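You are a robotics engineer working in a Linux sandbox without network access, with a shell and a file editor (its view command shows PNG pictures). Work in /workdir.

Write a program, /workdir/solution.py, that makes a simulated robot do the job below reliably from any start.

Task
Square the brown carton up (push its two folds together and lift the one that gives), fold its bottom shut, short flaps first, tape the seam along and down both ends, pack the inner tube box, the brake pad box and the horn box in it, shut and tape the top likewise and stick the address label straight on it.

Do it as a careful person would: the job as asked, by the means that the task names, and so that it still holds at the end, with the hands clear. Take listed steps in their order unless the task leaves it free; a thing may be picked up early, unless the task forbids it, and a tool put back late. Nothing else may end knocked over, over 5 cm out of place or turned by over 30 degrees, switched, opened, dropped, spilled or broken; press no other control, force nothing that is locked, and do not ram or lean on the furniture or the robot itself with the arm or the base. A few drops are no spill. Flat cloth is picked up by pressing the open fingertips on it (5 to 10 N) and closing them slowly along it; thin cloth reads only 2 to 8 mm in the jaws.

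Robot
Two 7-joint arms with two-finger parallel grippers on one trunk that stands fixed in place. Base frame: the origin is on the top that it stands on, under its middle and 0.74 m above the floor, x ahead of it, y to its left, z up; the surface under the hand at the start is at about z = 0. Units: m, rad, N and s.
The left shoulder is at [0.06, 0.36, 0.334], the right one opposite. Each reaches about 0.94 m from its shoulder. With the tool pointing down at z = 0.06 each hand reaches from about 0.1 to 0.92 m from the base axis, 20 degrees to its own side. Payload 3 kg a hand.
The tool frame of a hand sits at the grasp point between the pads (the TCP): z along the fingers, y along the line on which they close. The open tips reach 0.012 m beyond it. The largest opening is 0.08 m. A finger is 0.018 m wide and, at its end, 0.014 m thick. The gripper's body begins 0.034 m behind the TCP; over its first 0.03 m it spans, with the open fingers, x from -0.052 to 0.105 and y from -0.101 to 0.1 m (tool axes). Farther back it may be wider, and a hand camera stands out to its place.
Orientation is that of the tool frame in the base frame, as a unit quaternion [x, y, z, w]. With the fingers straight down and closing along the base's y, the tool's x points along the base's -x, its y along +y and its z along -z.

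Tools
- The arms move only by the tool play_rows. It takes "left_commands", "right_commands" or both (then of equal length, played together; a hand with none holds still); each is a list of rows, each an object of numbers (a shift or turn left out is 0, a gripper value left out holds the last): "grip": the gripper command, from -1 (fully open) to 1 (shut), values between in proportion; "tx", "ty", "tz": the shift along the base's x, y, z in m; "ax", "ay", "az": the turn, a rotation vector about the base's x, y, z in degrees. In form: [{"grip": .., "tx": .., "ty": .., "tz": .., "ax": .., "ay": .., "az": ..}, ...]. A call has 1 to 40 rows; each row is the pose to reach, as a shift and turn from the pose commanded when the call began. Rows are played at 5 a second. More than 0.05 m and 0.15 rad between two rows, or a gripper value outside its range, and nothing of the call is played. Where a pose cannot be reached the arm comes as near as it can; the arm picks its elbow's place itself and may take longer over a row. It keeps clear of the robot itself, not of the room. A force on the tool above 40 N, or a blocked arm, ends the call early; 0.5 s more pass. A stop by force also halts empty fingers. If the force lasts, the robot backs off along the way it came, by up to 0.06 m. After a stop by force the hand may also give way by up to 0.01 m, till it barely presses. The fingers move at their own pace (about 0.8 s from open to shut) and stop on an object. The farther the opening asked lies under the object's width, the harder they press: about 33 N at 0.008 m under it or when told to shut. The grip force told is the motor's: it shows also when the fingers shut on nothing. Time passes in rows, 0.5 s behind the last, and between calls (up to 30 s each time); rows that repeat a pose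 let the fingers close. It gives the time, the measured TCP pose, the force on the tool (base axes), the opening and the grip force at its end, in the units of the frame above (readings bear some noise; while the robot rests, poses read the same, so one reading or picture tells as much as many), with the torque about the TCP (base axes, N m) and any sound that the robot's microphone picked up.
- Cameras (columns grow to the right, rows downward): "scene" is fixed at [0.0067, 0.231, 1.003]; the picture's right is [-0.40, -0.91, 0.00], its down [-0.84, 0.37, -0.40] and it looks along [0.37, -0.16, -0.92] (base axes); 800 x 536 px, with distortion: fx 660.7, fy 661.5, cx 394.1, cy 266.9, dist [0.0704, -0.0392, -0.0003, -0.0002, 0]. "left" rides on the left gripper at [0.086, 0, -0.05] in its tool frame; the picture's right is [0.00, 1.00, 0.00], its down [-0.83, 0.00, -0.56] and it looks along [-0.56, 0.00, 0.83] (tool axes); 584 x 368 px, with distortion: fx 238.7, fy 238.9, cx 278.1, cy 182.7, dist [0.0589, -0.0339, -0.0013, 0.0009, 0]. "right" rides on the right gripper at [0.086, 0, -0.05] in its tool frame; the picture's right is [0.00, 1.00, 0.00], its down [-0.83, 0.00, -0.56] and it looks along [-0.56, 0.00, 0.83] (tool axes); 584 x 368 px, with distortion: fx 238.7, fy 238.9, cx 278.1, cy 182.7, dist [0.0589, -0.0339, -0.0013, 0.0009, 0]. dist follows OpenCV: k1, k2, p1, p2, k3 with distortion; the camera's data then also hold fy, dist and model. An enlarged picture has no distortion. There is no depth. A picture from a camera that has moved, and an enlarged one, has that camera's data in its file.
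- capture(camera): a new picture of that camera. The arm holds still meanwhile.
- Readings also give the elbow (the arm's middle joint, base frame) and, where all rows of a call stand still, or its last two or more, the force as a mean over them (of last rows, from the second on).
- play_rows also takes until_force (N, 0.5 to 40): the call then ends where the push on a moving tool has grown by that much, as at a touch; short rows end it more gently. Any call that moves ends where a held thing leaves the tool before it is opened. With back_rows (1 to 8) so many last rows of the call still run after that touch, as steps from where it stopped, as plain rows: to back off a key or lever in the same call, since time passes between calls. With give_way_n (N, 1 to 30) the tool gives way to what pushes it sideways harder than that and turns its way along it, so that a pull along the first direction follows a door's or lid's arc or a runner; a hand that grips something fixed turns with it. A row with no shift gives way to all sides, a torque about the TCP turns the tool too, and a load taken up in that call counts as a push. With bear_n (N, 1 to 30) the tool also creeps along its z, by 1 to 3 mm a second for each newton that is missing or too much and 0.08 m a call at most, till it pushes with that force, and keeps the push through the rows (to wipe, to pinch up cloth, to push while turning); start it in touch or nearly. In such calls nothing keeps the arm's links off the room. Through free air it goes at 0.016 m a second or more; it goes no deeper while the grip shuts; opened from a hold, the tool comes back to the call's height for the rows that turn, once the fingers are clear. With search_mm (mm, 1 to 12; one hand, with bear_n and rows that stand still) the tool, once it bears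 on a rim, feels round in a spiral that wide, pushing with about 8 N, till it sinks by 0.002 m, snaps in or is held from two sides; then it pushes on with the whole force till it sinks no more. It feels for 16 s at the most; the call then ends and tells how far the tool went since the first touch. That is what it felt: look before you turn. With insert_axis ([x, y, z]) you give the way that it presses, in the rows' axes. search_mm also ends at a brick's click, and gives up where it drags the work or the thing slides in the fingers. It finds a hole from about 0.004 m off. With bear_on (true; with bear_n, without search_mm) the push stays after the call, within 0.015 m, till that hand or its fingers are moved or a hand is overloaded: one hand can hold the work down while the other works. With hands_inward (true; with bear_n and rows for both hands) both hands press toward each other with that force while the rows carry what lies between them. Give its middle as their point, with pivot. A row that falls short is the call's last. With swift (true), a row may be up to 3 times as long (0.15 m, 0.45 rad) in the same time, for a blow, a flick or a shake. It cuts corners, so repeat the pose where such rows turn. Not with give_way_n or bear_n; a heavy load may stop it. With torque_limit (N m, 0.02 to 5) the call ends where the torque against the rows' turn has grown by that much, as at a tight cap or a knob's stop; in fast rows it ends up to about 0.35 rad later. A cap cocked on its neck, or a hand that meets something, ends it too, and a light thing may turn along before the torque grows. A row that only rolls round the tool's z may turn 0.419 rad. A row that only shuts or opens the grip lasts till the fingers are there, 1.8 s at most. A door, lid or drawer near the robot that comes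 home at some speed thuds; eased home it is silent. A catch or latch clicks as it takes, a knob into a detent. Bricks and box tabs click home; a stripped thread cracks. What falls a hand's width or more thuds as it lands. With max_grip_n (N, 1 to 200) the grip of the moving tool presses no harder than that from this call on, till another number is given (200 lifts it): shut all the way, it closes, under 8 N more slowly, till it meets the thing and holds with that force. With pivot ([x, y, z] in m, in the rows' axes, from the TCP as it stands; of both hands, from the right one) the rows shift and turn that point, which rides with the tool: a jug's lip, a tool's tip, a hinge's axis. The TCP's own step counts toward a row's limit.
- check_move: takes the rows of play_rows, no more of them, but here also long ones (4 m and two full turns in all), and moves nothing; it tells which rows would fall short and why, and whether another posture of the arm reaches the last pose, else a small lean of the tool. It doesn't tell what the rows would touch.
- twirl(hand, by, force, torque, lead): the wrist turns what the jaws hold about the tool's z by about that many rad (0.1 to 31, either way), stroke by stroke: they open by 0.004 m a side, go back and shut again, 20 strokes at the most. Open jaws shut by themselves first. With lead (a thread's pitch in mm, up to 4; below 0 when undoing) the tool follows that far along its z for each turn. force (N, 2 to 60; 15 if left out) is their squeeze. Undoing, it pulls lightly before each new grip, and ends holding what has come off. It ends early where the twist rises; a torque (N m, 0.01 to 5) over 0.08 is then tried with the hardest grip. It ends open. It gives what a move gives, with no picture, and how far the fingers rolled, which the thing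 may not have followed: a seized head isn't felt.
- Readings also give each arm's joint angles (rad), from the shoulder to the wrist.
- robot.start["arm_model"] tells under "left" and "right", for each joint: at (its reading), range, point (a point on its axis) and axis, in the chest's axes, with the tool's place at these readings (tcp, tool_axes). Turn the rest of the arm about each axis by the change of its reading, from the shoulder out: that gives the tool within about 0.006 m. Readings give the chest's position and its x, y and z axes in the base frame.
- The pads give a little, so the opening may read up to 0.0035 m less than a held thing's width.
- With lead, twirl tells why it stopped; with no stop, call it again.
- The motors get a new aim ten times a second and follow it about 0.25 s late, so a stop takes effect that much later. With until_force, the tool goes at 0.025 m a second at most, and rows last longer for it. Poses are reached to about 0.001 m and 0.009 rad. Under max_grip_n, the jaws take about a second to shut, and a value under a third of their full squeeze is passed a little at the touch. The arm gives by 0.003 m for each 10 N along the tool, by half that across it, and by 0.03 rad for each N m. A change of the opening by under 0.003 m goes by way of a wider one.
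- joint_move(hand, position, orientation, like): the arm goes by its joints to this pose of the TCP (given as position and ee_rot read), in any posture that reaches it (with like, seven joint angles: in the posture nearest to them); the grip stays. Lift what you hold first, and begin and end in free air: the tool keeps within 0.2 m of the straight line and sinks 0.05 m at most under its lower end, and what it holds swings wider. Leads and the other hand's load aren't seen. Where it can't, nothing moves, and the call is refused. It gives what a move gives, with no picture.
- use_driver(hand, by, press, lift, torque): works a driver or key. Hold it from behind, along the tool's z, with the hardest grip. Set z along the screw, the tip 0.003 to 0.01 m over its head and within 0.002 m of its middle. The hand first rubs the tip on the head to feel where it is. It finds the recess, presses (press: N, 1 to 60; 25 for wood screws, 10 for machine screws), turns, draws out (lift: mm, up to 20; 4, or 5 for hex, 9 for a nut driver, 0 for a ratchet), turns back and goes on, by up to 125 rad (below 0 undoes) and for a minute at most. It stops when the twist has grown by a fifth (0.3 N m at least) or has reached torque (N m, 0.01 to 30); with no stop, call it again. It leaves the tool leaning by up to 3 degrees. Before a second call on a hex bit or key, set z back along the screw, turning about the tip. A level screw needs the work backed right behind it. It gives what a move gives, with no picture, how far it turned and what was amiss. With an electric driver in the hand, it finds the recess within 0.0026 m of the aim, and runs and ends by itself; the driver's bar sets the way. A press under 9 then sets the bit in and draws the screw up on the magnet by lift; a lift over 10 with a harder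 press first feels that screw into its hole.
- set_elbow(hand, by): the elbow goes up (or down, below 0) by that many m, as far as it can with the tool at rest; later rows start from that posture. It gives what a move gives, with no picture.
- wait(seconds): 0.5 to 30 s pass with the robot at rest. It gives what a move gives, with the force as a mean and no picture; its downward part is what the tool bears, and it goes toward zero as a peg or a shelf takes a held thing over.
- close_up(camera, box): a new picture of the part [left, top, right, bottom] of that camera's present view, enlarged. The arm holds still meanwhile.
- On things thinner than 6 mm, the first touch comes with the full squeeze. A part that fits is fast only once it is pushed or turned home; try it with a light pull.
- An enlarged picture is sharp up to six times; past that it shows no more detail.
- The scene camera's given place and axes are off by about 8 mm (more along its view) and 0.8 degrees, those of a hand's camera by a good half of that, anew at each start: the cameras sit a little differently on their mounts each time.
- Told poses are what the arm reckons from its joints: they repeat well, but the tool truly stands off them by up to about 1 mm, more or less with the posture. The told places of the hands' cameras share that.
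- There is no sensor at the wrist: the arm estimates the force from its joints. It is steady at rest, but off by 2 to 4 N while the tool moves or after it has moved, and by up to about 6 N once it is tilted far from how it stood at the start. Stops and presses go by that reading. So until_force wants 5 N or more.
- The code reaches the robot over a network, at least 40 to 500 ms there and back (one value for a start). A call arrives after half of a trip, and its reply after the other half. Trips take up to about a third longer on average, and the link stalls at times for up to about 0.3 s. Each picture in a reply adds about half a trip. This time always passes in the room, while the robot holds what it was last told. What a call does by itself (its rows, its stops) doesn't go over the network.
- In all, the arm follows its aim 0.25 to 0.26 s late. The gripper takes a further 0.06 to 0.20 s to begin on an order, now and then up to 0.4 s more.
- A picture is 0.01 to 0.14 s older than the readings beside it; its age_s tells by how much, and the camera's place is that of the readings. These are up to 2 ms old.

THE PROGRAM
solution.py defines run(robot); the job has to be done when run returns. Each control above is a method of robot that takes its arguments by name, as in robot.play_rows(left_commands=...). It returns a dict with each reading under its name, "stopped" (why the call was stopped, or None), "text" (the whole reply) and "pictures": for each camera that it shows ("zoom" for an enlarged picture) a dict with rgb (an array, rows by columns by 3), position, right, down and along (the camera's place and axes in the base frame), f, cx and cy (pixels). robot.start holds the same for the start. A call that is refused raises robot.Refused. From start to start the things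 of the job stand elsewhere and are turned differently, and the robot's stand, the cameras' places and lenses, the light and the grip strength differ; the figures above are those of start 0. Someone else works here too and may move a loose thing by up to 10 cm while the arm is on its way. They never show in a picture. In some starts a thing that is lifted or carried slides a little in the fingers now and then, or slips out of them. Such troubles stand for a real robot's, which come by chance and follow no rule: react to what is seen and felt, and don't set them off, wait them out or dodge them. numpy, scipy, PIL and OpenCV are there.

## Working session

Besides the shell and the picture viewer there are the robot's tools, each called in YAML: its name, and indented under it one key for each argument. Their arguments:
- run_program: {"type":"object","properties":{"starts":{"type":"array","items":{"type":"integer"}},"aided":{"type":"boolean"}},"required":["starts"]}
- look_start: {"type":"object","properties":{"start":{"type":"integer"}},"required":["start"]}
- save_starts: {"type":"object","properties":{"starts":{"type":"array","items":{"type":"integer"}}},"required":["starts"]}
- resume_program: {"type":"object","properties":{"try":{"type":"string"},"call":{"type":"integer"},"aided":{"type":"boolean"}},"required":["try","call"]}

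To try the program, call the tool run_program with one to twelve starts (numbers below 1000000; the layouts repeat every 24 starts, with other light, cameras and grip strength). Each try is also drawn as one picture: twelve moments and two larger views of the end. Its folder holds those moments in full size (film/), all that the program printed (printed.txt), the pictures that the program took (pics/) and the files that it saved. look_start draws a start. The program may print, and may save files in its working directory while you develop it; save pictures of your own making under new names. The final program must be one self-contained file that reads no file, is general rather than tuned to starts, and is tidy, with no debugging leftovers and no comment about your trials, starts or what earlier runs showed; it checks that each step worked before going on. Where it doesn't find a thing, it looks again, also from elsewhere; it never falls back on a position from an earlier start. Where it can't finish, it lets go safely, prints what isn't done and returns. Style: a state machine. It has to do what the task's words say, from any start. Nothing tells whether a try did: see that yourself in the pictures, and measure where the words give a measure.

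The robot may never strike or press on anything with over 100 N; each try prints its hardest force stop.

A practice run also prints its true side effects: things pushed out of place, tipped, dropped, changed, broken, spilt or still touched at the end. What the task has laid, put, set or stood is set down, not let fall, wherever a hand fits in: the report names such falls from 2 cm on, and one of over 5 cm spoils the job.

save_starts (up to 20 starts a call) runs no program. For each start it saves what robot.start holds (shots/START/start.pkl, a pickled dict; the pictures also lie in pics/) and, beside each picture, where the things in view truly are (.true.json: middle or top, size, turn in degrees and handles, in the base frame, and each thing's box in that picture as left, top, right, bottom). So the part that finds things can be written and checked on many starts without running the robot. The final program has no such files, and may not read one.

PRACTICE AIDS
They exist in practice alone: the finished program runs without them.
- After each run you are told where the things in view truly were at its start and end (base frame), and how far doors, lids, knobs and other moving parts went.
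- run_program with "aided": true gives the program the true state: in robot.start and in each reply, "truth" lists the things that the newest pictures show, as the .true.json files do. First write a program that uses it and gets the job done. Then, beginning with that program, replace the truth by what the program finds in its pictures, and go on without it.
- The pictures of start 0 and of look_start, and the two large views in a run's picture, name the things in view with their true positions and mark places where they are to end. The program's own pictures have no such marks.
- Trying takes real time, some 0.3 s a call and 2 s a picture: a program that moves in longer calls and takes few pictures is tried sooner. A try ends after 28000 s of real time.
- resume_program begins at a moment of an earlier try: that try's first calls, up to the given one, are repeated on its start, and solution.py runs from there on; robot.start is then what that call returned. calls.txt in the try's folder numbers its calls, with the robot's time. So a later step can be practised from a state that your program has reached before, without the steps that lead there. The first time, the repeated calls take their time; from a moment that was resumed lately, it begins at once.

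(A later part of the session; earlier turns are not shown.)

View /workdir/runs/058_start3/film.png

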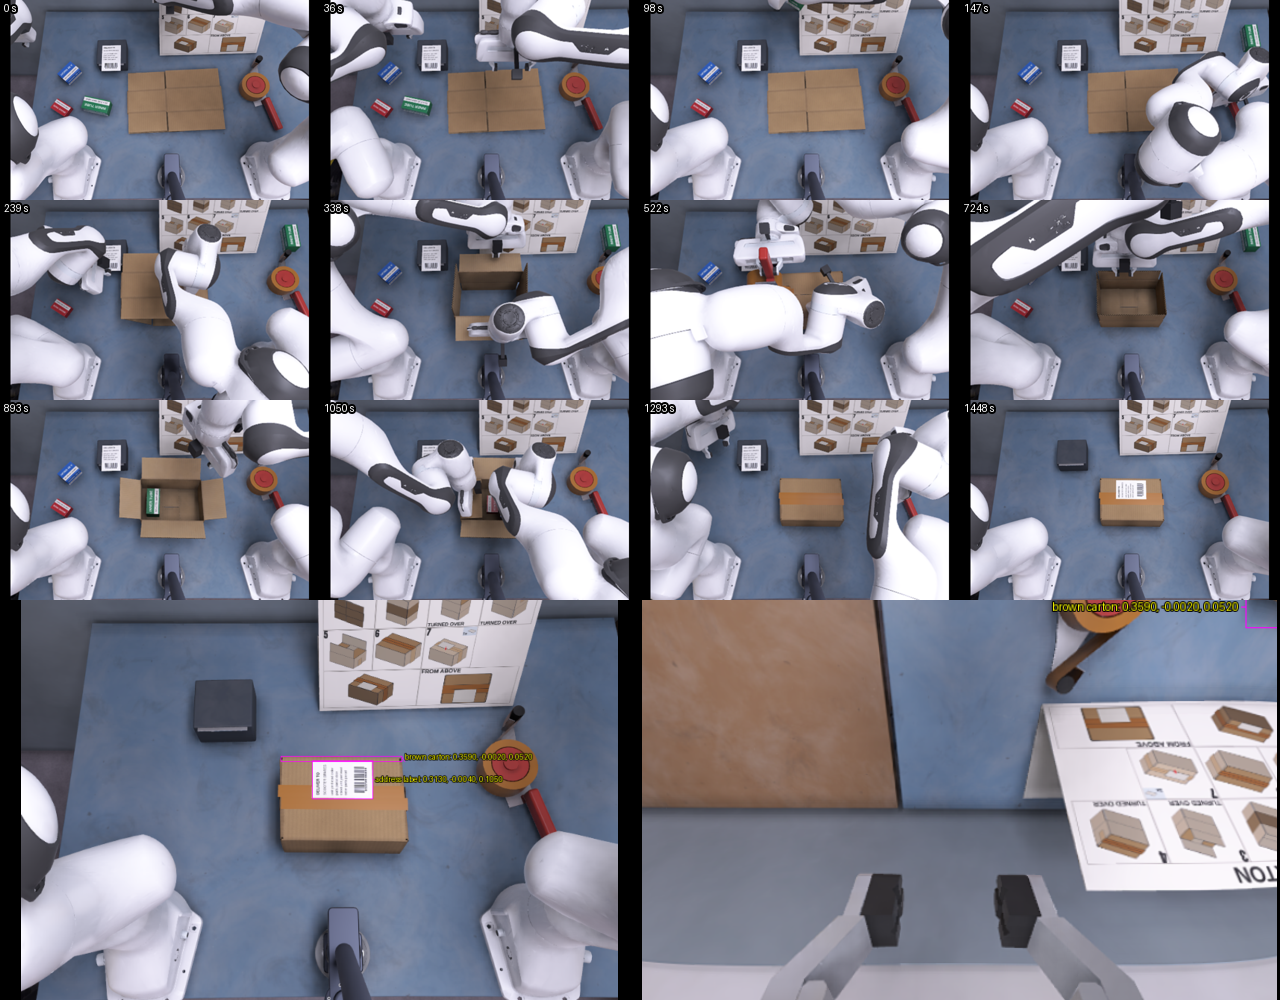

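```bash
cd /workdir; for s in 12 5 4 21; do echo == $s; cat runs/058_start$s/log.txt | cut -c1-230; done
```

```text
== 12
0 survey: ends[-64.  56.]
30 make_room: brake err(0.9,1.0,-1) m0.82 [#7 15] l-brak w45.8 put[27. 50.]
55 make_room: inner err(4.6,1.2,-1) m0.88 [#3 15] l-inne w50.9 put[52. 43.]
73 make_room: gun err(-2.2,-0.5,-1) m0.90 [#0 15 |r joints 15@0/7 at gun roll 5] r-gun w21.9 hw21.4(x3.6 z0.3 a0.1) put[ 33. -51.]
96 make_room: [#0 25] (333,-106,-1 a2 m0.90) err(1.6,-1.6,1.2,-0.9 a0)
113 square: [#2 15] (334,-88,-0 a89 m0.89) err(1.3,-0.8,0.4,-0.5 a0)
140 invert: [#12 20] (280,-1,-1 a90 m0.83) err(3.8,-1.6,0.8,-0.9 a1) fl[ 1 2 -1 -1]/[-0 0 0 0]
165 spread_long: [#4 21] (275,1,-2 a90 m0.84) err(2.0,-0.5,0.8,-0.8 a1) fl[ -0 -60 -0 -41]/[ -0 -60 0 -61]
190 fold_short: [#2 25] (275,0,-2 a90 m0.78) err(1.8,-0.1,0.8,-1.1 a1) fl[ 71 -59 67 -54]/[ 73 -60 71 -61]
208 fold_long: [#0 25] [#0 25] (277,4,2 a88 m0.81) err(0.2,-0.1,1.2,-0.7 a0) fl[90 90 91 91]/[90 90 90 90]
241 tape: gun err(-1.7,-1.0,-1) m0.88 [#0 15 |r joints 28@3/7 at gun roll 5] r-gun w21.9 hw21.6(x1.7 z0.2 a0.1) [#0 25] hw21.8(x2.0 z-0.2 a0.6) [#1 25] put[ 30. -45.]
287 check_tape: (277,3,3 a88 m0.86) err(1.6,-1.1,0.8,-0.2 a-0) fl[89 84 89 86]/[90 90 90 90]
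304 lay_down: [#19 20] (314,-1,-1 a88 m0.88) err(1.5,-0.3,0.4,-0.7 a0)
328 stand_up: [#0 25] (277,-1,-0 a88 m0.90) err(2.7,-0.5,0.7,-0.2 a0) fl[-0 -1 -0 3]/[-0 -0 0 1]
348 spread_long: [#9 11 apart 27 arms 12 |l self 33@2/14 |r pole 11@9/14] (273,-2,-0 a88 m0.87) err(2.2,-0.6,0.7,-0.6 a-0) fl[ -0 -56 0 -60]/[ -0 -61 0 -61]
369 spread_short: [#2 24] (278,-7,-2 a87 m0.83) err(1.7,-0.0,0.7,-1.1 a-1) fl[-70 -57 -67 -60]/[-70 -61 -67 -60]
389 pack: inner err(1.6,-0.2,-2) m0.70 [#0 15] l-inne w51.1
pack: stopped in row 6 (left hand): the held thing left the tool; the commanded pose is now the measured one
 inner err(2.7,-0.4,-2) m0.73 (279,-7,-2 a87 m0.88) err(2.0,-0.5,0.7,-1.0 a-1) fl[-69 -57 -67 -59]/[-70 -61 -67 -60]
422 pack: inner err(2.5,-0.5,-2) m0.72 [#0 15] l-inne w51.1 [#0 25] put[29.  4.] (279,-7,-2 a87 m0.83) err(2.2,-0.3,0.7,-1.1 a-1) fl[-68 -57 -66 -59]/[-70 -61 -67 -60]
456 pack: brake err(2.4,3.9,-1) m0.80 [#2 15] l-brak w45.6 [#0 25] put[28. -1.] (279,-7,-2 a87 m0.85) err(2.2,-0.6,0.7,-1.1 a-1) fl[-68 -57 -66 -59]/[-70 -61 -67 -60]
495 pack: horn  err(2.7,3.5,1) m0.50 [#2 15] l-horn w54.7 [#0 25] put[27. -6.] (279,-7,-2 a87 m0.88) err(2.1,-0.6,0.7,-1.0 a-1) fl[-68 -58 -67 -59]/[-70 -61 -67 -60]
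533 fold_short: [#8 25] (280,-7,-3 a87 m0.88) err(1.9,-0.5,0.7,-1.0 a-1) fl[ 55 -57 56 -60]/[ 68 -61 69 -60]
555 fold_long: [#0 25] [#0 25] (281,-7,-1 a88 m0.94) err(0.5,0.3,0.7,-0.5 a-0) fl[90 90 88 91]/[90 90 90 90]
586 tape: gun err(-1.7,0.0,0) m0.89 [#0 15 |r joints 21@0/7 at gun roll 5] r-gun w21.9 hw21.5(x2.0 z0.4 a0.1) [#0 25] hw21.5(x2.7 z0.4 a-0.2) [#1 25]
tape: stopped in row 24 (right hand): the force on the tool passed its limit at 58 N (the readings are from after the stop); the commanded pose is now the measured one
 put[ 31. -45.] (256,-240,-5 a88 m0.70) err(-0.9,0.2,0.7,-0.6 a0) fl[88 90 81 86]/[90 90 90 90]
672 fold_long: [#3 -2 apart 215 arms 17 |l joints 4@14/15 |r joints -2@5/15] UNPLAYABLE right hand would fall short: row 4 (row 4: joint 4 at its end (1 is at the shoulder); short by 0.08 m and 0.035 rad; another posture of the ar
fold_long: it is out of reach
 (258,-241,-5 a88 m0.79) err(0.9,-0.5,0.7,-0.8 a0) fl[86 90 79 86]/[90 90 90 90]
688 fold_long: [#3 -2 apart 215 arms 54 |l joints -1@14/15 |r joints -2@5/15] UNPLAYABLE right hand would fall short: row 4 (row 4: joint 4 at its end (1 is at the shoulder); short by 0.071 m and 0.035 rad; another posture of the 
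fold_long: it is out of reach
 (258,-241,-5 a88 m0.81) err(1.2,-0.6,0.7,-0.8 a0) fl[83 90 76 86]/[90 90 90 90]
705 fold_long: [#3 -1 apart 215 arms 54 |l joints -1@14/15 |r joints -1@5/15] UNPLAYABLE right hand would fall short: row 4 (row 4: joint 4 at its end (1 is at the shoulder); short by 0.071 m and 0.035 rad; another posture of the 
fold_long: it is out of reach
 (258,-241,-5 a88 m0.83) err(1.1,-0.7,0.7,-0.8 a0) fl[82 90 76 86]/[90 90 90 90]
722 fold_long: [#3 -2 apart 215 arms 54 |l joints -1@14/15 |r joints -2@5/15] UNPLAYABLE right hand would fall short: row 4 (row 4: joint 4 at its end (1 is at the shoulder); short by 0.071 m and 0.035 rad; another posture of the 
fold_long: it is out of reach
Not done: the step fold_long and those after it.
 (258,-241,-5 a88 m0.83) err(0.9,-0.7,0.7,-0.8 a0) fl[82 90 76 86]/[90 90 90 90]
== 5
0 survey: ends[-54.  65.]
30 make_room: inner err(0.0,-1.5,-0) m0.90 [#6 15] l-inne w51.2 put[29. 45.]
49 make_room: brake err(-0.3,1.9,1) m0.62 [#91 15] r-brak w69.6 put[ 49. -42.]
72 make_room: gun err(-1.6,-0.6,0) m0.88 [#0 15 |l other arm 18@0/7 at gun roll 5] l-gun w22.0 hw20.5(x0.8 z-0.1 a0.0) put[ 29. -28.]
96 make_room: gun err(-0.9,-0.8,-0) m0.89 [#0 15 |r joints 19@3/7 at gun roll 5] r-gun w22.0 hw21.0(x1.7 z0.1 a0.0) put[ 28. -46.]
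121 make_room: [#0 25] (330,15,0 a2 m0.96) err(0.4,-0.2,0.3,0.2 a-0)
140 square: [#2 11 apart 180 arms 103 |l joints 11@0/34 at table 6 |r pole 25@4/34] (330,-26,1 a88 m0.91) err(1.0,0.0,0.4,0.1 a-0)
169 invert: [#5 18] (278,-0,1 a88 m0.88) err(1.4,-0.1,0.8,-0.1 a0) fl[-1 1 -0 0]/[-0 0 0 0]
194 spread_long: [#1 18] (272,0,0 a88 m0.93) err(-0.1,-0.1,0.9,-0.1 a0) fl[ -1 -60 0 -61]/[ -0 -60 0 -60]
218 fold_short: [#2 25] (271,0,0 a88 m0.84) err(-0.4,0.1,0.8,-0.2 a0) fl[ 77 -61 76 -62]/[ 72 -60 73 -60]
236 fold_long: [#0 25] [#3 21] (270,1,2 a88 m0.90) err(0.1,-0.9,1.1,-0.2 a0) fl[90 90 88 91]/[90 90 90 90]
268 tape: gun err(-1.0,-0.9,1) m0.89 [#0 15 |r joints 15@3/7 at gun roll 5] r-gun w22.0 hw21.2(x1.4 z0.6 a0.0) [#0 25] hw36.7(x-2.8 z0.3 a21.5)
tape: the gun has turned in the fingers
 put[ 28. -46.] (272,2,1 a88 m0.87) err(0.9,-0.0,0.8,0.2 a0) fl[89 51 83 48]/[89 49 89 48]
312 fold_long: [#0 25] [#0 20] (271,1,1 a88 m0.90) err(-0.2,-0.7,1.1,-0.3 a0) fl[90 90 87 90]/[90 90 90 90]
336 tape: gun err(-1.2,-1.1,0) m0.90 [#0 15 |r joints 15@3/7 at gun roll 5] r-gun w22.0 hw20.9(x1.4 z-0.2 a0.0) [#0 25] hw33.3(x-2.7 z-0.4 a19.6)
tape: the gun has turned in the fingers
 put[ 28. -46.] (372,-60,1 a90 m0.55) err(-23.9,140.3,-1.3,-26.1 a1) fl[82 49 99 48]/[87 48 87 47]
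406 fold_long: [#0 25]
fold_long: stopped in row 4 (right hand): the force on the tool passed its limit at 40 N (the readings are from after the stop); the commanded pose is now the measured one
 (357,-148,43 a88 m0.87) err(0.4,-0.1,0.9,0.1 a-0) fl[81 37 98 49]/[88 36 88 48]
428 fold_long: [#3 7 apart 215 arms 164 |l joints 19@11/13 |r joints 19@11/13 at leaflet 2] (276,0,0 a90 m0.84) err(0.9,1.0,0.8,0.0 a0) fl[81 39 91 46]/[86 36 87 46] [#0 25] [#0 20] (275,-1,1 a90 m0.91) err(0.2,-0.8,1.1,-0.1 a0) f
479 tape: gun err(-1.0,-0.9,-0) m0.90 [#0 15 |r joints 15@3/7 at gun roll 5] r-gun w22.0 hw20.9(x1.2 z-0.1 a-0.2) [#0 25] hw21.3(x1.2 z-0.0 a0.6) [#1 25] put[ 28. -46.]
523 check_tape: (275,0,1 a90 m0.88) err(0.7,0.6,0.8,0.1 a0) fl[89 86 91 90]/[90 90 90 90]
check_tape: the tape does not cover the seam and both ends
 (275,-0,1 a90 m0.87) err(0.6,0.2,0.8,0.0 a0) fl[88 87 91 90]/[90 90 90 90]
553 fold_long: [#0 25] [#0 21] (275,-1,1 a90 m0.84) err(0.4,-0.2,1.1,-0.2 a0) fl[90 90 89 88]/[90 90 90 90]
577 tape: gun err(-1.1,-0.5,-0) m0.90 [#0 15 |r joints 15@3/7 at gun roll 5] r-gun w22.0 hw20.9(x0.7 z0.0 a-0.2) [#0 25] hw21.2(x0.9 z0.1 a0.8) [#1 25] put[ 28. -46.]
623 check_tape: (275,-0,1 a90 m0.84) err(0.5,0.6,0.8,0.1 a0) fl[88 90 92 90]/[90 90 90 90]
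check_tape: the tape does not cover the seam and both ends
 (275,-0,1 a90 m0.88) err(0.4,0.7,0.8,0.0 a0) fl[89 86 91 90]/[90 90 90 90]
652 fold_long: [#0 25] [#0 21] (275,-1,1 a90 m0.84) err(0.3,-0.3,1.1,-0.1 a0) fl[90 87 89 87]/[90 90 90 90]
677 tape: gun err(-1.1,-0.5,-0) m0.90 [#0 15 |r joints 15@3/7 at gun roll 5] r-gun w22.0 hw21.0(x0.7 z-0.0 a0.3) [#0 25] hw32.1(x-2.7 z-1.5 a19.2)
tape: the gun has turned in the fingers
 put[ 28. -46.] (275,-0,1 a90 m0.90) err(0.7,0.8,0.8,0.2 a0) fl[90 85 90 87]/[90 90 90 90]
723 fold_long: [#0 25] [#0 21] (275,-1,1 a90 m0.85) err(0.5,-0.6,1.1,-0.2 a0) fl[90 86 90 87]/[90 90 90 90]
748 tape: gun err(-1.3,-1.1,-0) m0.90 [#0 15 |r joints 15@3/7 at gun roll 5] r-gun w22.0 hw20.9(x1.3 z0.1 a-0.1) [#0 25] hw21.4(x1.0 z0.1 a1.4) [#1 25] put[ 28. -46.]
794 check_tape: (274,-0,1 a90 m0.88) err(0.6,0.5,0.8,0.1 a0) fl[90 87 91 90]/[90 90 90 90]
check_tape: the tape does not cover the seam and both ends
 (274,-0,1 a90 m0.90) err(0.6,0.6,0.8,0.0 a0) fl[89 86 91 86]/[90 90 90 90]
824 fold_long: [#0 25] [#0 20] (274,-2,1 a90 m0.84) err(0.7,-0.5,1.1,0.0 a0) fl[90 86 90 87]/[90 90 90 90]
849 tape: gun err(-0.9,-1.0,1) m0.89 [#0 15 |r joints 15@3/7 at gun roll 5] r-gun w22.0 hw21.1(x0.7 z0.1 a0.0) [#0 25] hw21.4(x0.6 z0.5 a0.8) [#1 25] put[ 28. -46.]
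896 check_tape: (274,-1,1 a90 m0.87) err(0.6,0.4,0.8,0.1 a0) fl[90 87 92 90]/[90 90 90 90]
check_tape: the tape does not cover the seam and both ends
Not done: the step check_tape and those after it.
 (275,-0,1 a90 m0.89) err(0.7,0.5,0.8,-0.0 a0) fl[90 87 91 87]/[90 90 90 90]
== 4
0 survey: ends[-75.  45.]
31 make_room: horn  err(-1.0,0.8,1) m0.60 [#39 15] r-horn
make_room: the fingers missed the horn box
 (292,-212,-7 a2 m0.77) err(-1.4,-5.3,0.2,-0.2 a-0)
60 make_room: horn  err(-0.4,-1.0,1) m0.67 [#6 15] l-horn w54.9 put[57. 38.]
107 make_room: inner err(-0.1,2.3,1) m0.71 [#2 15] l-inne w50.7 put[64. 15.]
125 make_room: [#0 25] (330,-136,-0 a2 m0.81) err(1.4,-1.5,0.2,0.2 a-0)
142 square: [#2 15] (328,-115,1 a89 m0.82) err(1.0,-1.3,0.4,0.0 a0)
167 invert: [#10 3 apart 185 arms 123 |l self 29@2/24 at label 1 |r joints 8@2/24] (277,0,-0 a89 m0.78) err(2.0,-0.6,0.8,-0.4 a1) fl[-1 0 -0 0]/[0 0 0 0]
193 spread_long: [#7 20] (272,1,0 a89 m0.77) err(1.5,-1.0,0.8,-0.4 a0) fl[ -2 -63 -1 -37]/[ 0 -60 0 -60]
spread_long: the long flaps did not stay open
 (272,0,0 a89 m0.78) err(1.6,-1.4,0.8,-0.3 a0) fl[ -1 -62 -1 -56]/[ 0 -60 0 -60]
226 spread_long: [#3 20] (272,0,0 a88 m0.78) err(1.2,-1.5,0.8,-0.2 a0) fl[ -2 -65 -1 -60]/[ 0 -62 0 -61]
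249 fold_short: [#2 25] (271,-0,0 a88 m0.73) err(0.8,-1.5,0.8,0.0 a-0) fl[ 78 -66 70 -37]/[ 72 -62 72 -61]
267 fold_long: [#0 25] [#0 25] (273,1,2 a88 m0.92) err(3.1,-2.0,1.2,-0.4 a0) fl[90 90 87 90]/[90 90 90 90]
304 tape: gun err(0.1,-4.0,0) m0.67 [#0 15 |r joints 26@3/7 at gun roll 5] r-gun w21.8 hw22.0(x0.1 z-0.2 a0.0) [#0 25] hw22.2(x-1.7 z1.0 a0.9) [#1 25] put[ 30. -48.]
355 check_tape: (271,4,2 a89 m0.70) err(2.0,-0.5,0.8,-0.7 a1) fl[92 90 90 87]/[90 90 90 90]
372 lay_down: [#22 18] (315,0,-0 a88 m0.83) err(1.0,-0.8,0.4,0.1 a1)
398 stand_up: [#0 25] (274,-2,-1 a87 m0.85) err(1.2,-1.6,0.7,-0.7 a-1) fl[2 1 0 2]/[-0 0 0 1]
418 spread_long: [#5 9 apart 30 arms 24 |l pole 9@9/14 |r self 29@0/14] (269,-1,-1 a87 m0.79) err(0.9,-1.5,0.7,-0.4 a-0) fl[ 2 -60 0 -63]/[ -0 -61 0 -60]
443 spread_short: [#2 23] (276,-0,-2 a88 m0.81) err(1.4,-1.2,0.7,0.1 a0) fl[-71 -59 -69 -62]/[-68 -60 -70 -60]
464 pack: inner err(0.1,-1.0,-0) m0.72 [#2 15] l-inne w50.7 [#0 25] put[29.  5.] (277,0,-2 a88 m0.83) err(1.6,-1.4,0.7,0.1 a0) fl[-70 -60 -69 -61]/[-68 -60 -70 -60]
501 pack: brake err(-1.1,1.1,-0) m0.88 [#0 15] l-brak w45.4 [#0 25] put[28. -0.] (276,0,-2 a88 m0.82) err(1.2,-1.4,0.7,0.1 a0) fl[-70 -61 -70 -62]/[-68 -60 -70 -60]
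538 pack: horn  err(-1.1,1.8,0) m0.54 [#0 15] l-horn w54.6 [#0 25] put[27. -5.] (276,0,-2 a88 m0.82) err(1.4,-1.5,0.7,0.0 a0) fl[-70 -60 -70 -62]/[-68 -60 -70 -60]
572 fold_short: [#8 22] (277,-1,-2 a88 m0.79) err(0.4,-1.3,0.7,0.2 a0) fl[ 67 -37 59 -62]/[ 68 -60 66 -60]
595 fold_long: [#0 25] [#0 25] (279,-1,-2 a87 m0.93) err(2.9,-1.5,0.7,-0.2 a-0) fl[90 90 87 91]/[90 90 90 90]
627 tape: gun err(-0.8,-3.8,0) m0.89 [#0 15 |r joints 21@3/7 at gun roll 5] r-gun w21.8 hw22.0(x1.1 z-0.2 a0.2) [#0 25] hw21.7(x-0.5 z0.7 a0.8) [#1 25] put[ 30. -48.]
674 check_tape: (278,0,-2 a87 m0.83) err(1.7,-1.1,0.7,-0.3 a-0) fl[92 87 89 87]/[90 90 90 90]
691 label: label err(1.2,0.3,0) m0.89 [#0 15] [#6 18]
label: the label is not on the carton
 (278,-0,-2 a87 m0.85) err(1.8,-1.1,0.7,-0.3 a-0) fl[92 87 88 87]/[90 90 90 90]
741 label:
label: the label is not to be seen
 (278,-0,-2 a88 m0.87) err(1.6,-1.2,0.7,-0.2 a-0) fl[92 84 87 84]/[90 90 90 90]
808 label:
label: the label is not to be seen
 (278,-0,-2 a88 m0.90) err(1.6,-1.2,0.7,-0.2 a-0) fl[93 84 86 84]/[90 90 90 90]
875 label:
label: the label is not to be seen
Not done: the step label and those after it.
 (278,-0,-2 a88 m0.85) err(1.7,-1.3,0.7,-0.3 a-0) fl[94 84 86 84]/[90 90 90 90]
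== 21
0 survey: ends[-63.  56.]
30 make_room: horn  err(-0.5,1.3,1) m0.70 [#3 15] l-horn w54.7 put[44. 43.]
49 make_room: brake err(-1.6,2.7,0) m0.84 [#43 14 |r other arm 14@0/8] UNPLAYABLE right hand would fall short: row 3 (row 3: the arm would meet the robot's body; short by 0.009 m and 0.0 rad; another posture of the arm reaches the
make_room: it is out of reach
 (291,-8,11 a2 m0.96) err(-0.6,-0.1,0.5,0.1 a-0)
130 make_room: brake err(13.6,14.0,88) m0.50 [#23 -7 |r other arm -7@2/8]
make_room: it is out of reach
 (291,-7,11 a2 m0.96) err(-0.3,0.5,0.5,0.2 a-0)
169 make_room: brake err(-1.0,-0.8,-0) m0.68 [#35 12 |r other arm 12@0/8] UNPLAYABLE right hand would fall short: row 3 (row 3: the arm would meet the robot's body; short by 0.01 m and 0.0 rad; another posture of the arm reaches t
make_room: stopped (left hand): the force on the tool passed its limit at 40 N (the readings are from after the stop); the commanded pose is now the measured one
 (291,-8,11 a2 m0.96) err(-0.5,-0.0,0.5,0.1 a0)
204 make_room: brake err(1.6,-3.1,0) m0.85 [#35 14 |r other arm 14@0/8] UNPLAYABLE right hand would fall short: row 3 (row 3: the arm would meet the robot's body; short by 0.009 m and 0.0 rad; another posture of the arm reaches th
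make_room: it is out of reach
Not done: the step make_room and those after it.
 (291,-8,11 a2 m0.96) err(-0.6,0.1,0.7,0.1 a0)
```

```bash
cd /workdir; python3 tmp/lr.py 058_start0 0 248 262 left,right 'tape gun' | cut -c1-260; echo; python3 tmp/lr.py 058_start12 0 596 612 left,right 'tape gun'| cut -c1-260
```

```text
249 play_ l[271 -59 198] z[ 50 29 -82] F[-1 -2 15] w79.6 r[ 371 -467 31] z[-21 0 -98] F[-0 0 -1] w79.4 C[271 3 131] 2.0 [90 90 90 90] tape gun[ 419 -450 29] y-1.0 t0
250 play_ l[271 -59 198] z[ 50 29 -82] F[-1 -2 15] w79.6 r[ 371 -467 31] z[-21 0 -98] F[-1 -1 1] w21.8 C[271 3 131] 2.0 [90 90 90 90] tape gun[ 419 -450 29] y-1.0 t0
251 wait l[271 -59 198] z[ 50 29 -82] F[-1 -2 14] w79.6 r[ 371 -467 31] z[-21 0 -98] F[-2 -1 3] w21.8 C[271 3 131] 2.0 [90 90 90 90] tape gun[ 419 -450 29] y-1.0 t0
253 play_ l[271 -59 198] z[ 50 29 -82] F[-1 -2 15] w79.6 r[ 371 -467 61] z[-22 -0 -98] F[ 0 -0 -6] w21.8 C[271 3 131] 2.0 [90 90 90 90] tape gun[ 419 -450 59] y-1.0 t1
254 play_ l[271 -59 198] z[ 50 29 -82] F[-0 -2 15] w79.6 r[ 411 -467 132] z[-21 0 -98] F[ 0 0 -4] w21.8 C[271 3 131] 2.0 [90 90 90 90] tape gun[ 459 -449 130] y-1.0 t0
255 joint l[271 -59 198] z[ 50 29 -82] F[-1 -2 15] w79.6 r[ 428 -361 221] z[-40 2 -92] F[ 1 -1 -6] w21.8 C[271 3 131] 2.0 [90 90 90 90] tape gun[ 475 -375 209] y-37.0 t15
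256 joint l[271 -59 198] z[ 50 29 -82] F[-1 -2 14] w79.6 r[286 244 514] z[-76 33 -56] F[ 2 0 -5] w21.8 C[271 3 131] 2.0 [90 90 90 90] tape gun[324 251 481] y-18.0 t44
257 joint l[271 -59 198] z[ 50 29 -82] F[-1 -1 15] w79.6 r[268 213 429] z[-98 -0 20] F[ 1 -0 -7] w21.8 C[271 3 131] 2.0 [90 90 90 90] tape gun[266 226 379] y-86.0 t90
258 wait l[271 -59 198] z[ 50 29 -82] F[-1 -1 14] w79.6 r[268 213 429] z[-98 -0 20] F[ 1 -0 -7] w21.8 C[271 3 131] 2.0 [90 90 90 90] tape gun[265 226 379] y-87.0 t90
260 play_ l[271 -59 198] z[ 50 29 -82] F[-1 -2 15] w79.6 r[268 202 318] z[-98 -0 20] F[ 3 -1 -7] w21.8 C[271 3 131] 2.0 [90 90 90 90] tape gun[266 216 269] y-84.0 t90
261 play_ l[271 -59 198] z[ 50 29 -82] F[-1 -2 14] w79.6 r[268 177 319] z[-98 -1 20] F[ 2 4 -8] w21.8 C[271 3 131] 2.0 [90 90 90 90] tape gun[266 192 270] y-83.0 t90 rip
262 play_ l[271 -59 198] z[ 50 29 -82] F[-1 -2 14] w79.4 r[270 123 380] z[-98 -2 20] F[ 2 7 -2] w25.4 C[271 3 131] 1.8 [90 90 90 90] tape gun[269 149 338] y89.0 t90 rip, rip

596 play_ l[275 -66 120] z[ 51 26 -82] F[-2 3 16] w79.6 r[ 317 -444 99] z[-19 -9 -98] F[ 1 1 -1] w80.0 C[280 -7 52] -0.8 [90 90 90 90] tape gun[ 338 -414 29] y27.0 t0
597 wait l[275 -66 120] z[ 51 26 -82] F[-2 3 16] w79.6 r[ 317 -444 99] z[-19 -9 -98] F[ 1 1 -1] w80.0 C[280 -7 52] -0.8 [90 90 90 90] tape gun[ 338 -414 29] y27.0 t0
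599 play_ l[275 -66 120] z[ 51 26 -82] F[-2 3 16] w79.6 r[ 304 -450 31] z[-19 -9 -98] F[ 1 -0 -0] w80.0 C[280 -7 52] -0.8 [90 90 90 90] tape gun[ 338 -414 29] y27.0 t0
600 play_ l[275 -66 120] z[ 51 26 -82] F[-2 3 16] w79.6 r[ 303 -450 31] z[-18 -9 -98] F[ 0 -1 -0] w21.9 C[280 -7 52] -0.8 [90 90 90 90] tape gun[ 338 -413 29] y27.0 t0
601 wait l[275 -66 120] z[ 51 26 -82] F[-2 2 15] w79.6 r[ 304 -450 31] z[-18 -9 -98] F[-1 1 0] w21.9 C[280 -7 52] -0.8 [90 90 90 90] tape gun[ 338 -413 29] y27.0 t0
603 play_ l[275 -66 120] z[ 51 26 -82] F[-2 3 15] w79.6 r[ 304 -450 61] z[-19 -9 -98] F[ 0 2 -4] w21.9 C[280 -7 52] -0.8 [90 90 90 90] tape gun[ 338 -413 59] y27.0 t1
604 play_ l[275 -66 120] z[ 51 26 -82] F[-2 3 15] w79.6 r[ 343 -450 131] z[-19 -9 -98] F[ 1 2 -4] w21.9 C[280 -7 52] -0.8 [90 90 90 90] tape gun[ 378 -413 129] y27.0 t1
605 joint l[275 -66 120] z[ 51 26 -82] F[-2 3 15] w79.6 r[ 376 -242 184] z[-27 0 -96] F[-0 2 -4] w21.9 C[280 -7 52] -0.8 [90 90 90 90] tape gun[ 414 -208 181] y23.0 t7
606 joint l[275 -66 120] z[ 51 26 -82] F[-2 3 15] w79.6 r[487 -9 550] z[ -6 68 -73] F[-0 -0 -6] w21.9 C[281 -7 52] -0.8 [90 90 90 90] tape gun[526 11 576] y9.0 t47
607 joint l[275 -66 120] z[ 51 26 -82] F[-2 3 15] w79.6 r[399 190 364] z[-92 34 19] F[ 0 5 -6] w21.9 C[281 -7 52] -0.8 [90 90 90 90] tape gun[402 202 315] y-105.0 t90
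608 joint l[275 -66 120] z[ 51 26 -82] F[-1 1 14] w79.6 r[287 203 350] z[-98 4 20] F[ 0 5 -5] w21.9 C[281 -7 52] -0.8 [90 90 90 90] tape gun[286 216 300] y-92.0 t90
609 wait l[275 -66 120] z[ 51 26 -82] F[-2 2 14] w79.6 r[288 204 350] z[-98 4 20] F[-0 5 -5] w21.9 C[281 -7 52] -0.8 [90 90 90 90] tape gun[287 216 300] y-91.0 t90
611 play_ l[275 -66 120] z[ 51 26 -82] F[-2 2 15] w79.6 r[288 193 239] z[-98 4 20] F[ 1 5 -4] w21.9 C[281 -7 52] -0.8 [90 90 90 90] tape gun[286 206 190] y-91.0 t90
612 play_ l[275 -66 120] z[ 51 26 -82] F[-2 2 14] w79.6 r[286 169 240] z[-98 3 20] F[-0 9 -7] w21.9 C[281 -7 52] -0.9 [90 90 90 90] tape gun[285 183 191] y-93.0 t90 rip
```

```bash
cd /workdir; python3 tmp/lr.py 058_start3 0 224 245 right 'tape gun' | cut -c1-220; echo; python3 tmp/lr.py 058_start12 0 254 272 right 'tape gun'| cut -c1-220
```

```text
224 play_ r[ 300 -511 31] z[-20 -5 -98] F[-1 -1 -0] w79.4 C[267 4 131] 2.1 [90 90 90 90] tape gun[ 342 -482 29] y15.0 t0
225 play_ r[ 300 -511 31] z[-20 -5 -98] F[-0 -1 2] w22.0 C[267 4 131] 2.1 [90 90 90 90] tape gun[ 342 -482 29] y15.0 t0
226 wait r[ 300 -511 31] z[-20 -5 -98] F[-1 -0 2] w22.0 C[267 4 131] 2.1 [90 90 90 90] tape gun[ 342 -482 29] y15.0 t0
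228 play_ r[ 300 -512 61] z[-21 -6 -98] F[ 0 0 -5] w22.0 C[267 4 131] 2.1 [90 90 90 90] tape gun[ 342 -482 58] y15.0 t1
229 play_ r[ 340 -512 131] z[-20 -6 -98] F[-0 -1 -4] w22.0 C[267 4 131] 2.1 [90 90 90 90] tape gun[ 382 -483 129] y15.0 t0
230 joint r[ 502 -367 308] z[-31 6 -95] F[ 1 -0 -4] w22.0 C[267 4 131] 2.1 [90 90 90 90] tape gun[ 552 -375 300] y-29.0 t8
231 joint r[419 -49 536] z[-61 22 -76] F[ 2 -1 -5] w22.0 C[267 4 131] 2.1 [90 90 90 90] tape gun[460 -64 509] y-42.0 t30
232 joint r[263 214 428] z[-98 -1 20] F[ 2 -3 -5] w22.0 C[267 4 131] 2.1 [90 90 90 90] tape gun[262 226 380] y-89.0 t90
233 wait r[262 214 428] z[-98 -1 21] F[ 2 -4 -4] w22.0 C[267 4 131] 2.1 [90 90 90 90] tape gun[261 227 380] y-95.0 t91
235 play_ r[263 204 318] z[-98 -2 22] F[ 3 -3 -4] w22.0 C[267 4 131] 2.1 [90 90 90 90] tape gun[260 216 270] y-99.0 t91
236 play_ r[263 179 319] z[-98 -2 22] F[ 2 2 -4] w22.0 C[267 4 132] 2.1 [90 90 90 90] tape gun[261 193 271] y-107.0 t91 rip
237 play_ r[264 124 383] z[-98 -3 21] F[ 2 -1 9] w22.0 C[267 4 131] 2.1 [90 90 90 90] tape gun[262 139 335] y-105.0 t91 rip, rip, rip
238 play_ r[264 124 383] z[-98 -3 21] F[ 4 -1 9] w22.0 C[266 4 131] 2.3 [90 90 90 90] tape gun[262 138 335] y-105.0 t91
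239 joint r[264 124 383] z[-98 -3 21] F[ 3 -1 9] w22.0 C[267 4 131] 2.2 [90 90 90 90] tape gun[262 138 334] y-105.0 t91
240 joint r[264 124 382] z[-98 -3 21] F[ 3 -1 9] w22.0 C[267 4 131] 2.2 [90 90 90 90] tape gun[262 138 334] y-105.0 t91
241 joint r[264 124 382] z[-98 -3 21] F[ 3 -1 10] w22.0 C[267 4 131] 2.2 [90 90 90 90] tape gun[262 138 334] y-105.0 t91
242 joint r[264 124 382] z[-98 -3 21] F[ 3 -2 10] w22.0 C[267 4 131] 2.2 [90 90 90 90] tape gun[262 138 334] y-104.0 t91
243 joint r[264 124 382] z[-98 -3 21] F[ 3 -2 9] w22.0 C[267 4 131] 2.2 [90 90 90 90] tape gun[262 138 334] y-104.0 t91
244 joint r[264 124 382] z[-98 -3 21] F[ 2 -2 10] w22.0 C[267 4 131] 2.2 [90 90 90 90] tape gun[262 139 334] y-103.0 t91
245 play_ r[ 276 -213 347] z[-97 -19 14] F[ 4 -2 3] w22.0 C[266 4 131] 2.0 [90 90 90 90] tape gun[ 273 -166 328] y92.0 t90 rip, rip, rip, rip, rip

254 wait r[ 329 -508 31] z[-18 -9 -98] F[0 0 2] w21.9 C[277 4 131] 2.7 [90 90 90 90] tape gun[ 363 -471 29] y27.0 t0
256 play_ r[ 329 -509 61] z[-19 -10 -98] F[ 0 -1 -4] w21.9 C[277 4 131] 2.8 [90 90 90 90] tape gun[ 363 -472 59] y27.0 t1
257 play_ r[ 370 -509 132] z[-19 -9 -98] F[-0 -1 -3] w21.9 C[277 4 131] 2.8 [90 90 90 90] tape gun[ 404 -471 130] y27.0 t0
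258 joint r[ 428 -397 178] z[ -5 35 -93] F[ 0 0 -6] w21.9 C[277 4 131] 2.8 [90 90 90 90] tape gun[ 478 -396 184] y-19.0 t19
259 joint r[543 -86 555] z[ 17 93 -33] F[-1 1 -7] w21.9 C[277 4 131] 2.8 [90 90 90 90] tape gun[ 589 -105 549] y-33.0 t65
260 joint r[429 186 540] z[-50 79 -36] F[-1 4 -6] w21.9 C[277 4 131] 2.7 [90 90 90 90] tape gun[470 188 509] y-18.0 t59
261 joint r[311 284 618] z[-87 48 -8] F[-2 5 -5] w21.9 C[277 4 131] 2.7 [90 90 90 90] tape gun[330 294 572] y-25.0 t74
262 joint r[272 214 429] z[-98 -2 20] F[-1 4 -5] w21.9 C[277 4 131] 2.7 [90 90 90 90] tape gun[269 227 380] y-93.0 t90
263 wait r[272 214 429] z[-98 -2 20] F[-1 4 -5] w21.9 C[277 4 131] 2.7 [90 90 90 90] tape gun[269 227 380] y-93.0 t90
265 play_ r[272 204 319] z[-98 -2 20] F[-2 5 -4] w21.9 C[277 4 131] 2.7 [90 90 90 90] tape gun[270 217 270] y-89.0 t90
266 play_ r[273 179 319] z[-98 -2 20] F[-1 8 -4] w21.9 C[277 4 131] 2.7 [90 90 90 90] tape gun[270 193 271] y-90.0 t90 rip
267 play_ r[274 124 383] z[-98 -3 20] F[ 0 5 10] w21.9 C[277 4 131] 2.7 [90 90 90 90] tape gun[271 140 334] y-94.0 t90 rip, rip
268 play_ r[274 124 383] z[-98 -3 20] F[-0 6 9] w21.9 C[277 4 131] 2.8 [90 90 90 90] tape gun[271 139 334] y-96.0 t90 rip
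269 joint r[274 124 383] z[-98 -3 20] F[-0 6 9] w21.9 C[277 4 131] 2.8 [90 90 90 90] tape gun[271 139 334] y-95.0 t90
270 joint r[274 124 383] z[-98 -3 20] F[-1 6 9] w21.9 C[277 4 131] 2.9 [90 90 90 90] tape gun[271 139 334] y-95.0 t90
271 joint r[274 124 383] z[-98 -3 20] F[-1 5 10] w21.9 C[277 4 131] 2.8 [90 90 90 90] tape gun[271 139 334] y-95.0 t90
272 joint r[274 124 383] z[-98 -3 20] F[-1 7 10] w21.9 C[277 4 131] 2.8 [90 90 90 90] tape gun[271 139 334] y-95.0 t90
```

```bash
cd /workdir; python3 tmp/lr.py 058_start0 0 262 280 right 'tape gun' | cut -c1-200; echo; python3 tmp/lr.py 058_start12 0 612 630 right 'tape gun'| cut -c1-200; python3 tmp/lr.py 058_start12 0 273 280 right 'tape gun'| cut -c1-200; ls runs/058_start0/pics | sed -n 60,80p
```

```text
262 play_ r[270 123 380] z[-98 -2 20] F[ 2 7 -2] w25.4 C[271 3 131] 1.8 [90 90 90 90] tape gun[269 149 338] y89.0 t90 rip, rip
263 play_ r[270 123 379] z[-98 -2 20] F[2 7 2] w25.4 C[271 3 131] 1.8 [90 90 90 90] tape gun[268 150 336] y89.0 t90
264 play_ r[270 123 379] z[-98 -2 20] F[2 6 5] w25.4 C[271 3 131] 1.8 [90 90 90 90] tape gun[268 150 336] y89.0 t90
265 play_ r[270 123 376] z[-98 -2 20] F[2 7 0] w25.8 C[271 2 131] 1.8 [90 90 90 90] tape gun[268 150 333] y89.0 t90
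266 play_ r[270 122 373] z[-98 -1 20] F[ 2 -1 -7] w21.8 C[271 -99 132] 4.7 [90 90 90 90] tape gun[268 137 323] y-83.0 t90
267 joint r[270 122 373] z[-98 -1 20] F[ 2 -1 -7] w21.8 C[271 -99 132] 4.7 [90 90 90 90] tape gun[268 137 323] y-83.0 t90
268 joint r[270 122 373] z[-98 -1 20] F[ 3 -1 -7] w21.8 C[271 -99 132] 4.7 [90 90 90 90] tape gun[268 137 323] y-83.0 t90
269 joint r[270 122 373] z[-98 -1 20] F[ 2 -1 -7] w21.8 C[271 -99 132] 4.7 [90 90 90 90] tape gun[268 137 323] y-82.0 t90
270 joint r[270 122 373] z[-98 -1 20] F[ 2 -1 -8] w21.8 C[271 -99 132] 4.7 [90 90 90 90] tape gun[268 137 323] y-82.0 t90
271 play_ r[ 277 -211 343] z[-97 -17 14] F[ 2 0 -7] w21.8 C[ 275 -225 132] 3.2 [90 90 90 90] tape gun[ 275 -164 321] y91.0 t90
272 joint r[ 277 -211 343] z[-98 -17 14] F[ 2 -0 -6] w21.8 C[ 275 -225 132] 3.2 [90 90 90 90] tape gun[ 275 -163 321] y91.0 t90
273 play_ r[ 277 -211 343] z[-98 -17 14] F[ 2 -0 -6] w21.8 C[ 275 -225 132] 3.2 [90 90 90 90] tape gun[ 275 -163 321] y91.0 t90
274 play_ r[ 277 -211 343] z[-98 -17 14] F[ 2 -0 -6] w21.8 C[ 275 -225 132] 3.2 [90 90 90 90] tape gun[ 275 -163 321] y91.0 t90
275 play_ r[ 277 -211 343] z[-98 -17 14] F[ 2 0 -6] w21.8 C[ 275 -225 132] 3.2 [90 90 90 90] tape gun[ 275 -163 321] y91.0 t90
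276 play_ r[ 279 -269 281] z[-98 -20 2] F[ 0 0 -4] w21.8 C[ 285 -274 131] 4.8 [90 90 90 90] tape gun[ 276 -217 273] y89.0 t86 snap stopped in row 25 (right hand): the force on the tool passed its limi
277 play_ r[ 279 -269 282] z[-98 -20 2] F[ 2 -2 -5] w21.8 C[ 285 -274 131] 4.8 [90 90 90 90] tape gun[ 276 -217 274] y89.0 t86
278 play_ r[ 278 -270 372] z[-98 -20 2] F[ 2 -0 -9] w21.8 C[ 285 -274 132] 4.8 [90 90 90 90] tape gun[ 276 -217 364] y89.0 t86
279 joint r[ 278 -269 372] z[-98 -20 3] F[ 2 -2 -8] w21.8 C[ 285 -274 132] 4.8 [90 90 90 90] tape gun[ 276 -217 364] y90.0 t86
280 joint r[ 428 -291 372] z[-72 56 -40] F[ 1 0 -5] w21.8 C[ 285 -274 132] 4.8 [90 90 90 90] tape gun[ 469 -257 366] y28.0 t61

612 play_ r[286 169 240] z[-98 3 20] F[-0 9 -7] w21.9 C[281 -7 52] -0.9 [90 90 90 90] tape gun[285 183 191] y-93.0 t90 rip
613 play_ r[285 115 303] z[-98 2 21] F[-1 13 5] w25.5 C[281 -7 52] -1.0 [90 90 90 90] tape gun[284 142 257] y91.0 t91 rip, rip
614 play_ r[285 115 300] z[-98 2 21] F[-1 13 2] w25.6 C[281 -7 52] -1.0 [90 90 90 90] tape gun[283 142 255] y92.0 t91
615 play_ r[285 114 296] z[-98 2 21] F[ 0 12 -2] w26.0 C[281 -8 52] -0.8 [90 90 90 90] tape gun[284 142 251] y93.0 t91 rip
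616 play_ r[286 114 292] z[-98 2 21] F[-0 12 -3] w26.0 C[281 -8 52] -0.8 [90 90 90 90] tape gun[284 142 247] y93.0 t91
617 play_ r[286 113 291] z[-98 3 21] F[-0 5 -5] w21.9 C[280 -59 52] -2.6 [90 90 90 90] tape gun[283 128 238] y-118.0 t91
618 joint r[286 113 291] z[-98 3 21] F[-0 6 -5] w21.9 C[280 -59 52] -2.6 [90 90 90 90] tape gun[283 128 237] y-117.0 t91
619 joint r[286 113 291] z[-98 3 21] F[ 0 4 -5] w21.9 C[280 -59 52] -2.6 [90 90 90 90] tape gun[283 128 238] y-117.0 t91
620 joint r[286 113 291] z[-98 3 21] F[ 0 4 -6] w21.9 C[280 -59 52] -2.6 [90 90 90 90] tape gun[283 128 238] y-117.0 t91
621 play_ r[ 279 -218 262] z[-98 -13 15] F[ 0 7 -5] w21.9 C[ 277 -232 52] -2.8 [90 90 90 90] tape gun[ 276 -168 237] y90.0 t91
622 joint r[ 279 -218 262] z[-98 -13 14] F[ 0 6 -6] w21.9 C[ 277 -232 52] -2.8 [90 90 90 90] tape gun[ 276 -168 237] y90.0 t91
623 play_ r[ 279 -218 262] z[-98 -13 15] F[ 0 6 -6] w21.9 C[ 277 -232 52] -2.8 [90 90 90 90] tape gun[ 276 -168 237] y90.0 t91
624 play_ r[ 279 -218 262] z[-98 -13 15] F[ 0 6 -6] w21.9 C[ 277 -232 52] -2.8 [90 90 90 90] tape gun[ 276 -168 237] y90.0 t91
625 play_ r[ 279 -218 262] z[-98 -13 15] F[ 0 6 -6] w21.9 C[ 277 -232 52] -2.8 [90 90 90 90] tape gun[ 276 -168 237] y90.0 t91
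626 play_ r[ 275 -276 205] z[-99 -16 6] F[-3 7 -0] w22.0 C[ 278 -265 52] -2.4 [90 90 90 90] tape gun[ 273 -220 196] y89.0 t89 rip, rip, snap stopped in row 24 (right hand): the force on the tool passe
627 play_ r[ 275 -276 205] z[-99 -16 6] F[-0 6 3] w22.0 C[ 278 -265 52] -2.4 [90 90 90 90] tape gun[ 273 -220 196] y89.0 t89
628 play_ r[ 274 -276 294] z[-99 -16 7] F[ 0 6 -4] w21.9 C[ 278 -265 52] -2.3 [90 90 90 90] tape gun[ 272 -221 284] y89.0 t89
629 joint r[ 274 -276 294] z[-98 -16 7] F[-1 6 -4] w21.9 C[ 278 -265 52] -2.3 [90 90 90 90] tape gun[ 272 -220 284] y89.0 t89
630 joint r[ 307 -286 298] z[-94 21 -25] F[-0 4 -7] w21.9 C[ 277 -265 52] -2.3 [90 90 90 90] tape gun[ 332 -241 273] y49.0 t68
273 play_ r[ 287 -212 348] z[-97 -18 14] F[-1 4 2] w22.0 C[275 3 131] 2.8 [90 90 90 90] tape gun[ 283 -166 328] y92.0 t90 rip, rip, rip, rip, rip
274 joint r[ 287 -213 348] z[-97 -18 14] F[-1 4 1] w22.0 C[275 3 131] 2.8 [90 90 90 90] tape gun[ 283 -166 328] y92.0 t90
275 play_ r[ 287 -213 348] z[-97 -18 14] F[-1 4 2] w22.0 C[275 3 131] 2.8 [90 90 90 90] tape gun[ 283 -166 328] y92.0 t90
276 play_ r[ 287 -213 348] z[-97 -18 14] F[-1 4 2] w22.0 C[275 3 131] 2.8 [90 90 90 90] tape gun[ 283 -166 328] y92.0 t90
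277 play_ r[ 287 -213 348] z[-97 -18 14] F[-1 5 2] w22.0 C[275 3 131] 2.6 [90 90 90 90] tape gun[ 283 -166 328] y92.0 t90
278 play_ r[ 290 -274 248] z[-97 -21 10] F[ 0 -1 -4] w22.0 C[275 4 131] 2.7 [90 90 90 90] tape gun[ 286 -224 239] y92.0 t90 rip, rip
279 play_ r[ 287 -204 306] z[-98 -14 16] F[-1 -1 -2] w22.2 C[275 4 131] 2.7 [90 90 90 90] tape gun[ 284 -164 274] y91.0 t90 snap
280 play_ r[ 289 -253 390] z[-98 -15 16] F[-1 5 -6] w22.2 C[275 5 132] 2.8 [90 90 90 90] tape gun[ 286 -212 359] y91.0 t90
176_right.png
188_left.json
188_left.png
194_right.json
194_right.png
203_left.json
203_left.png
205_right.json
205_right.png
215_left.json
215_left.png
222_right.json
222_right.png
227_left.json
227_left.png
229_right.json
229_right.png
237_left.json
237_left.png
241_right.json
241_right.png
```

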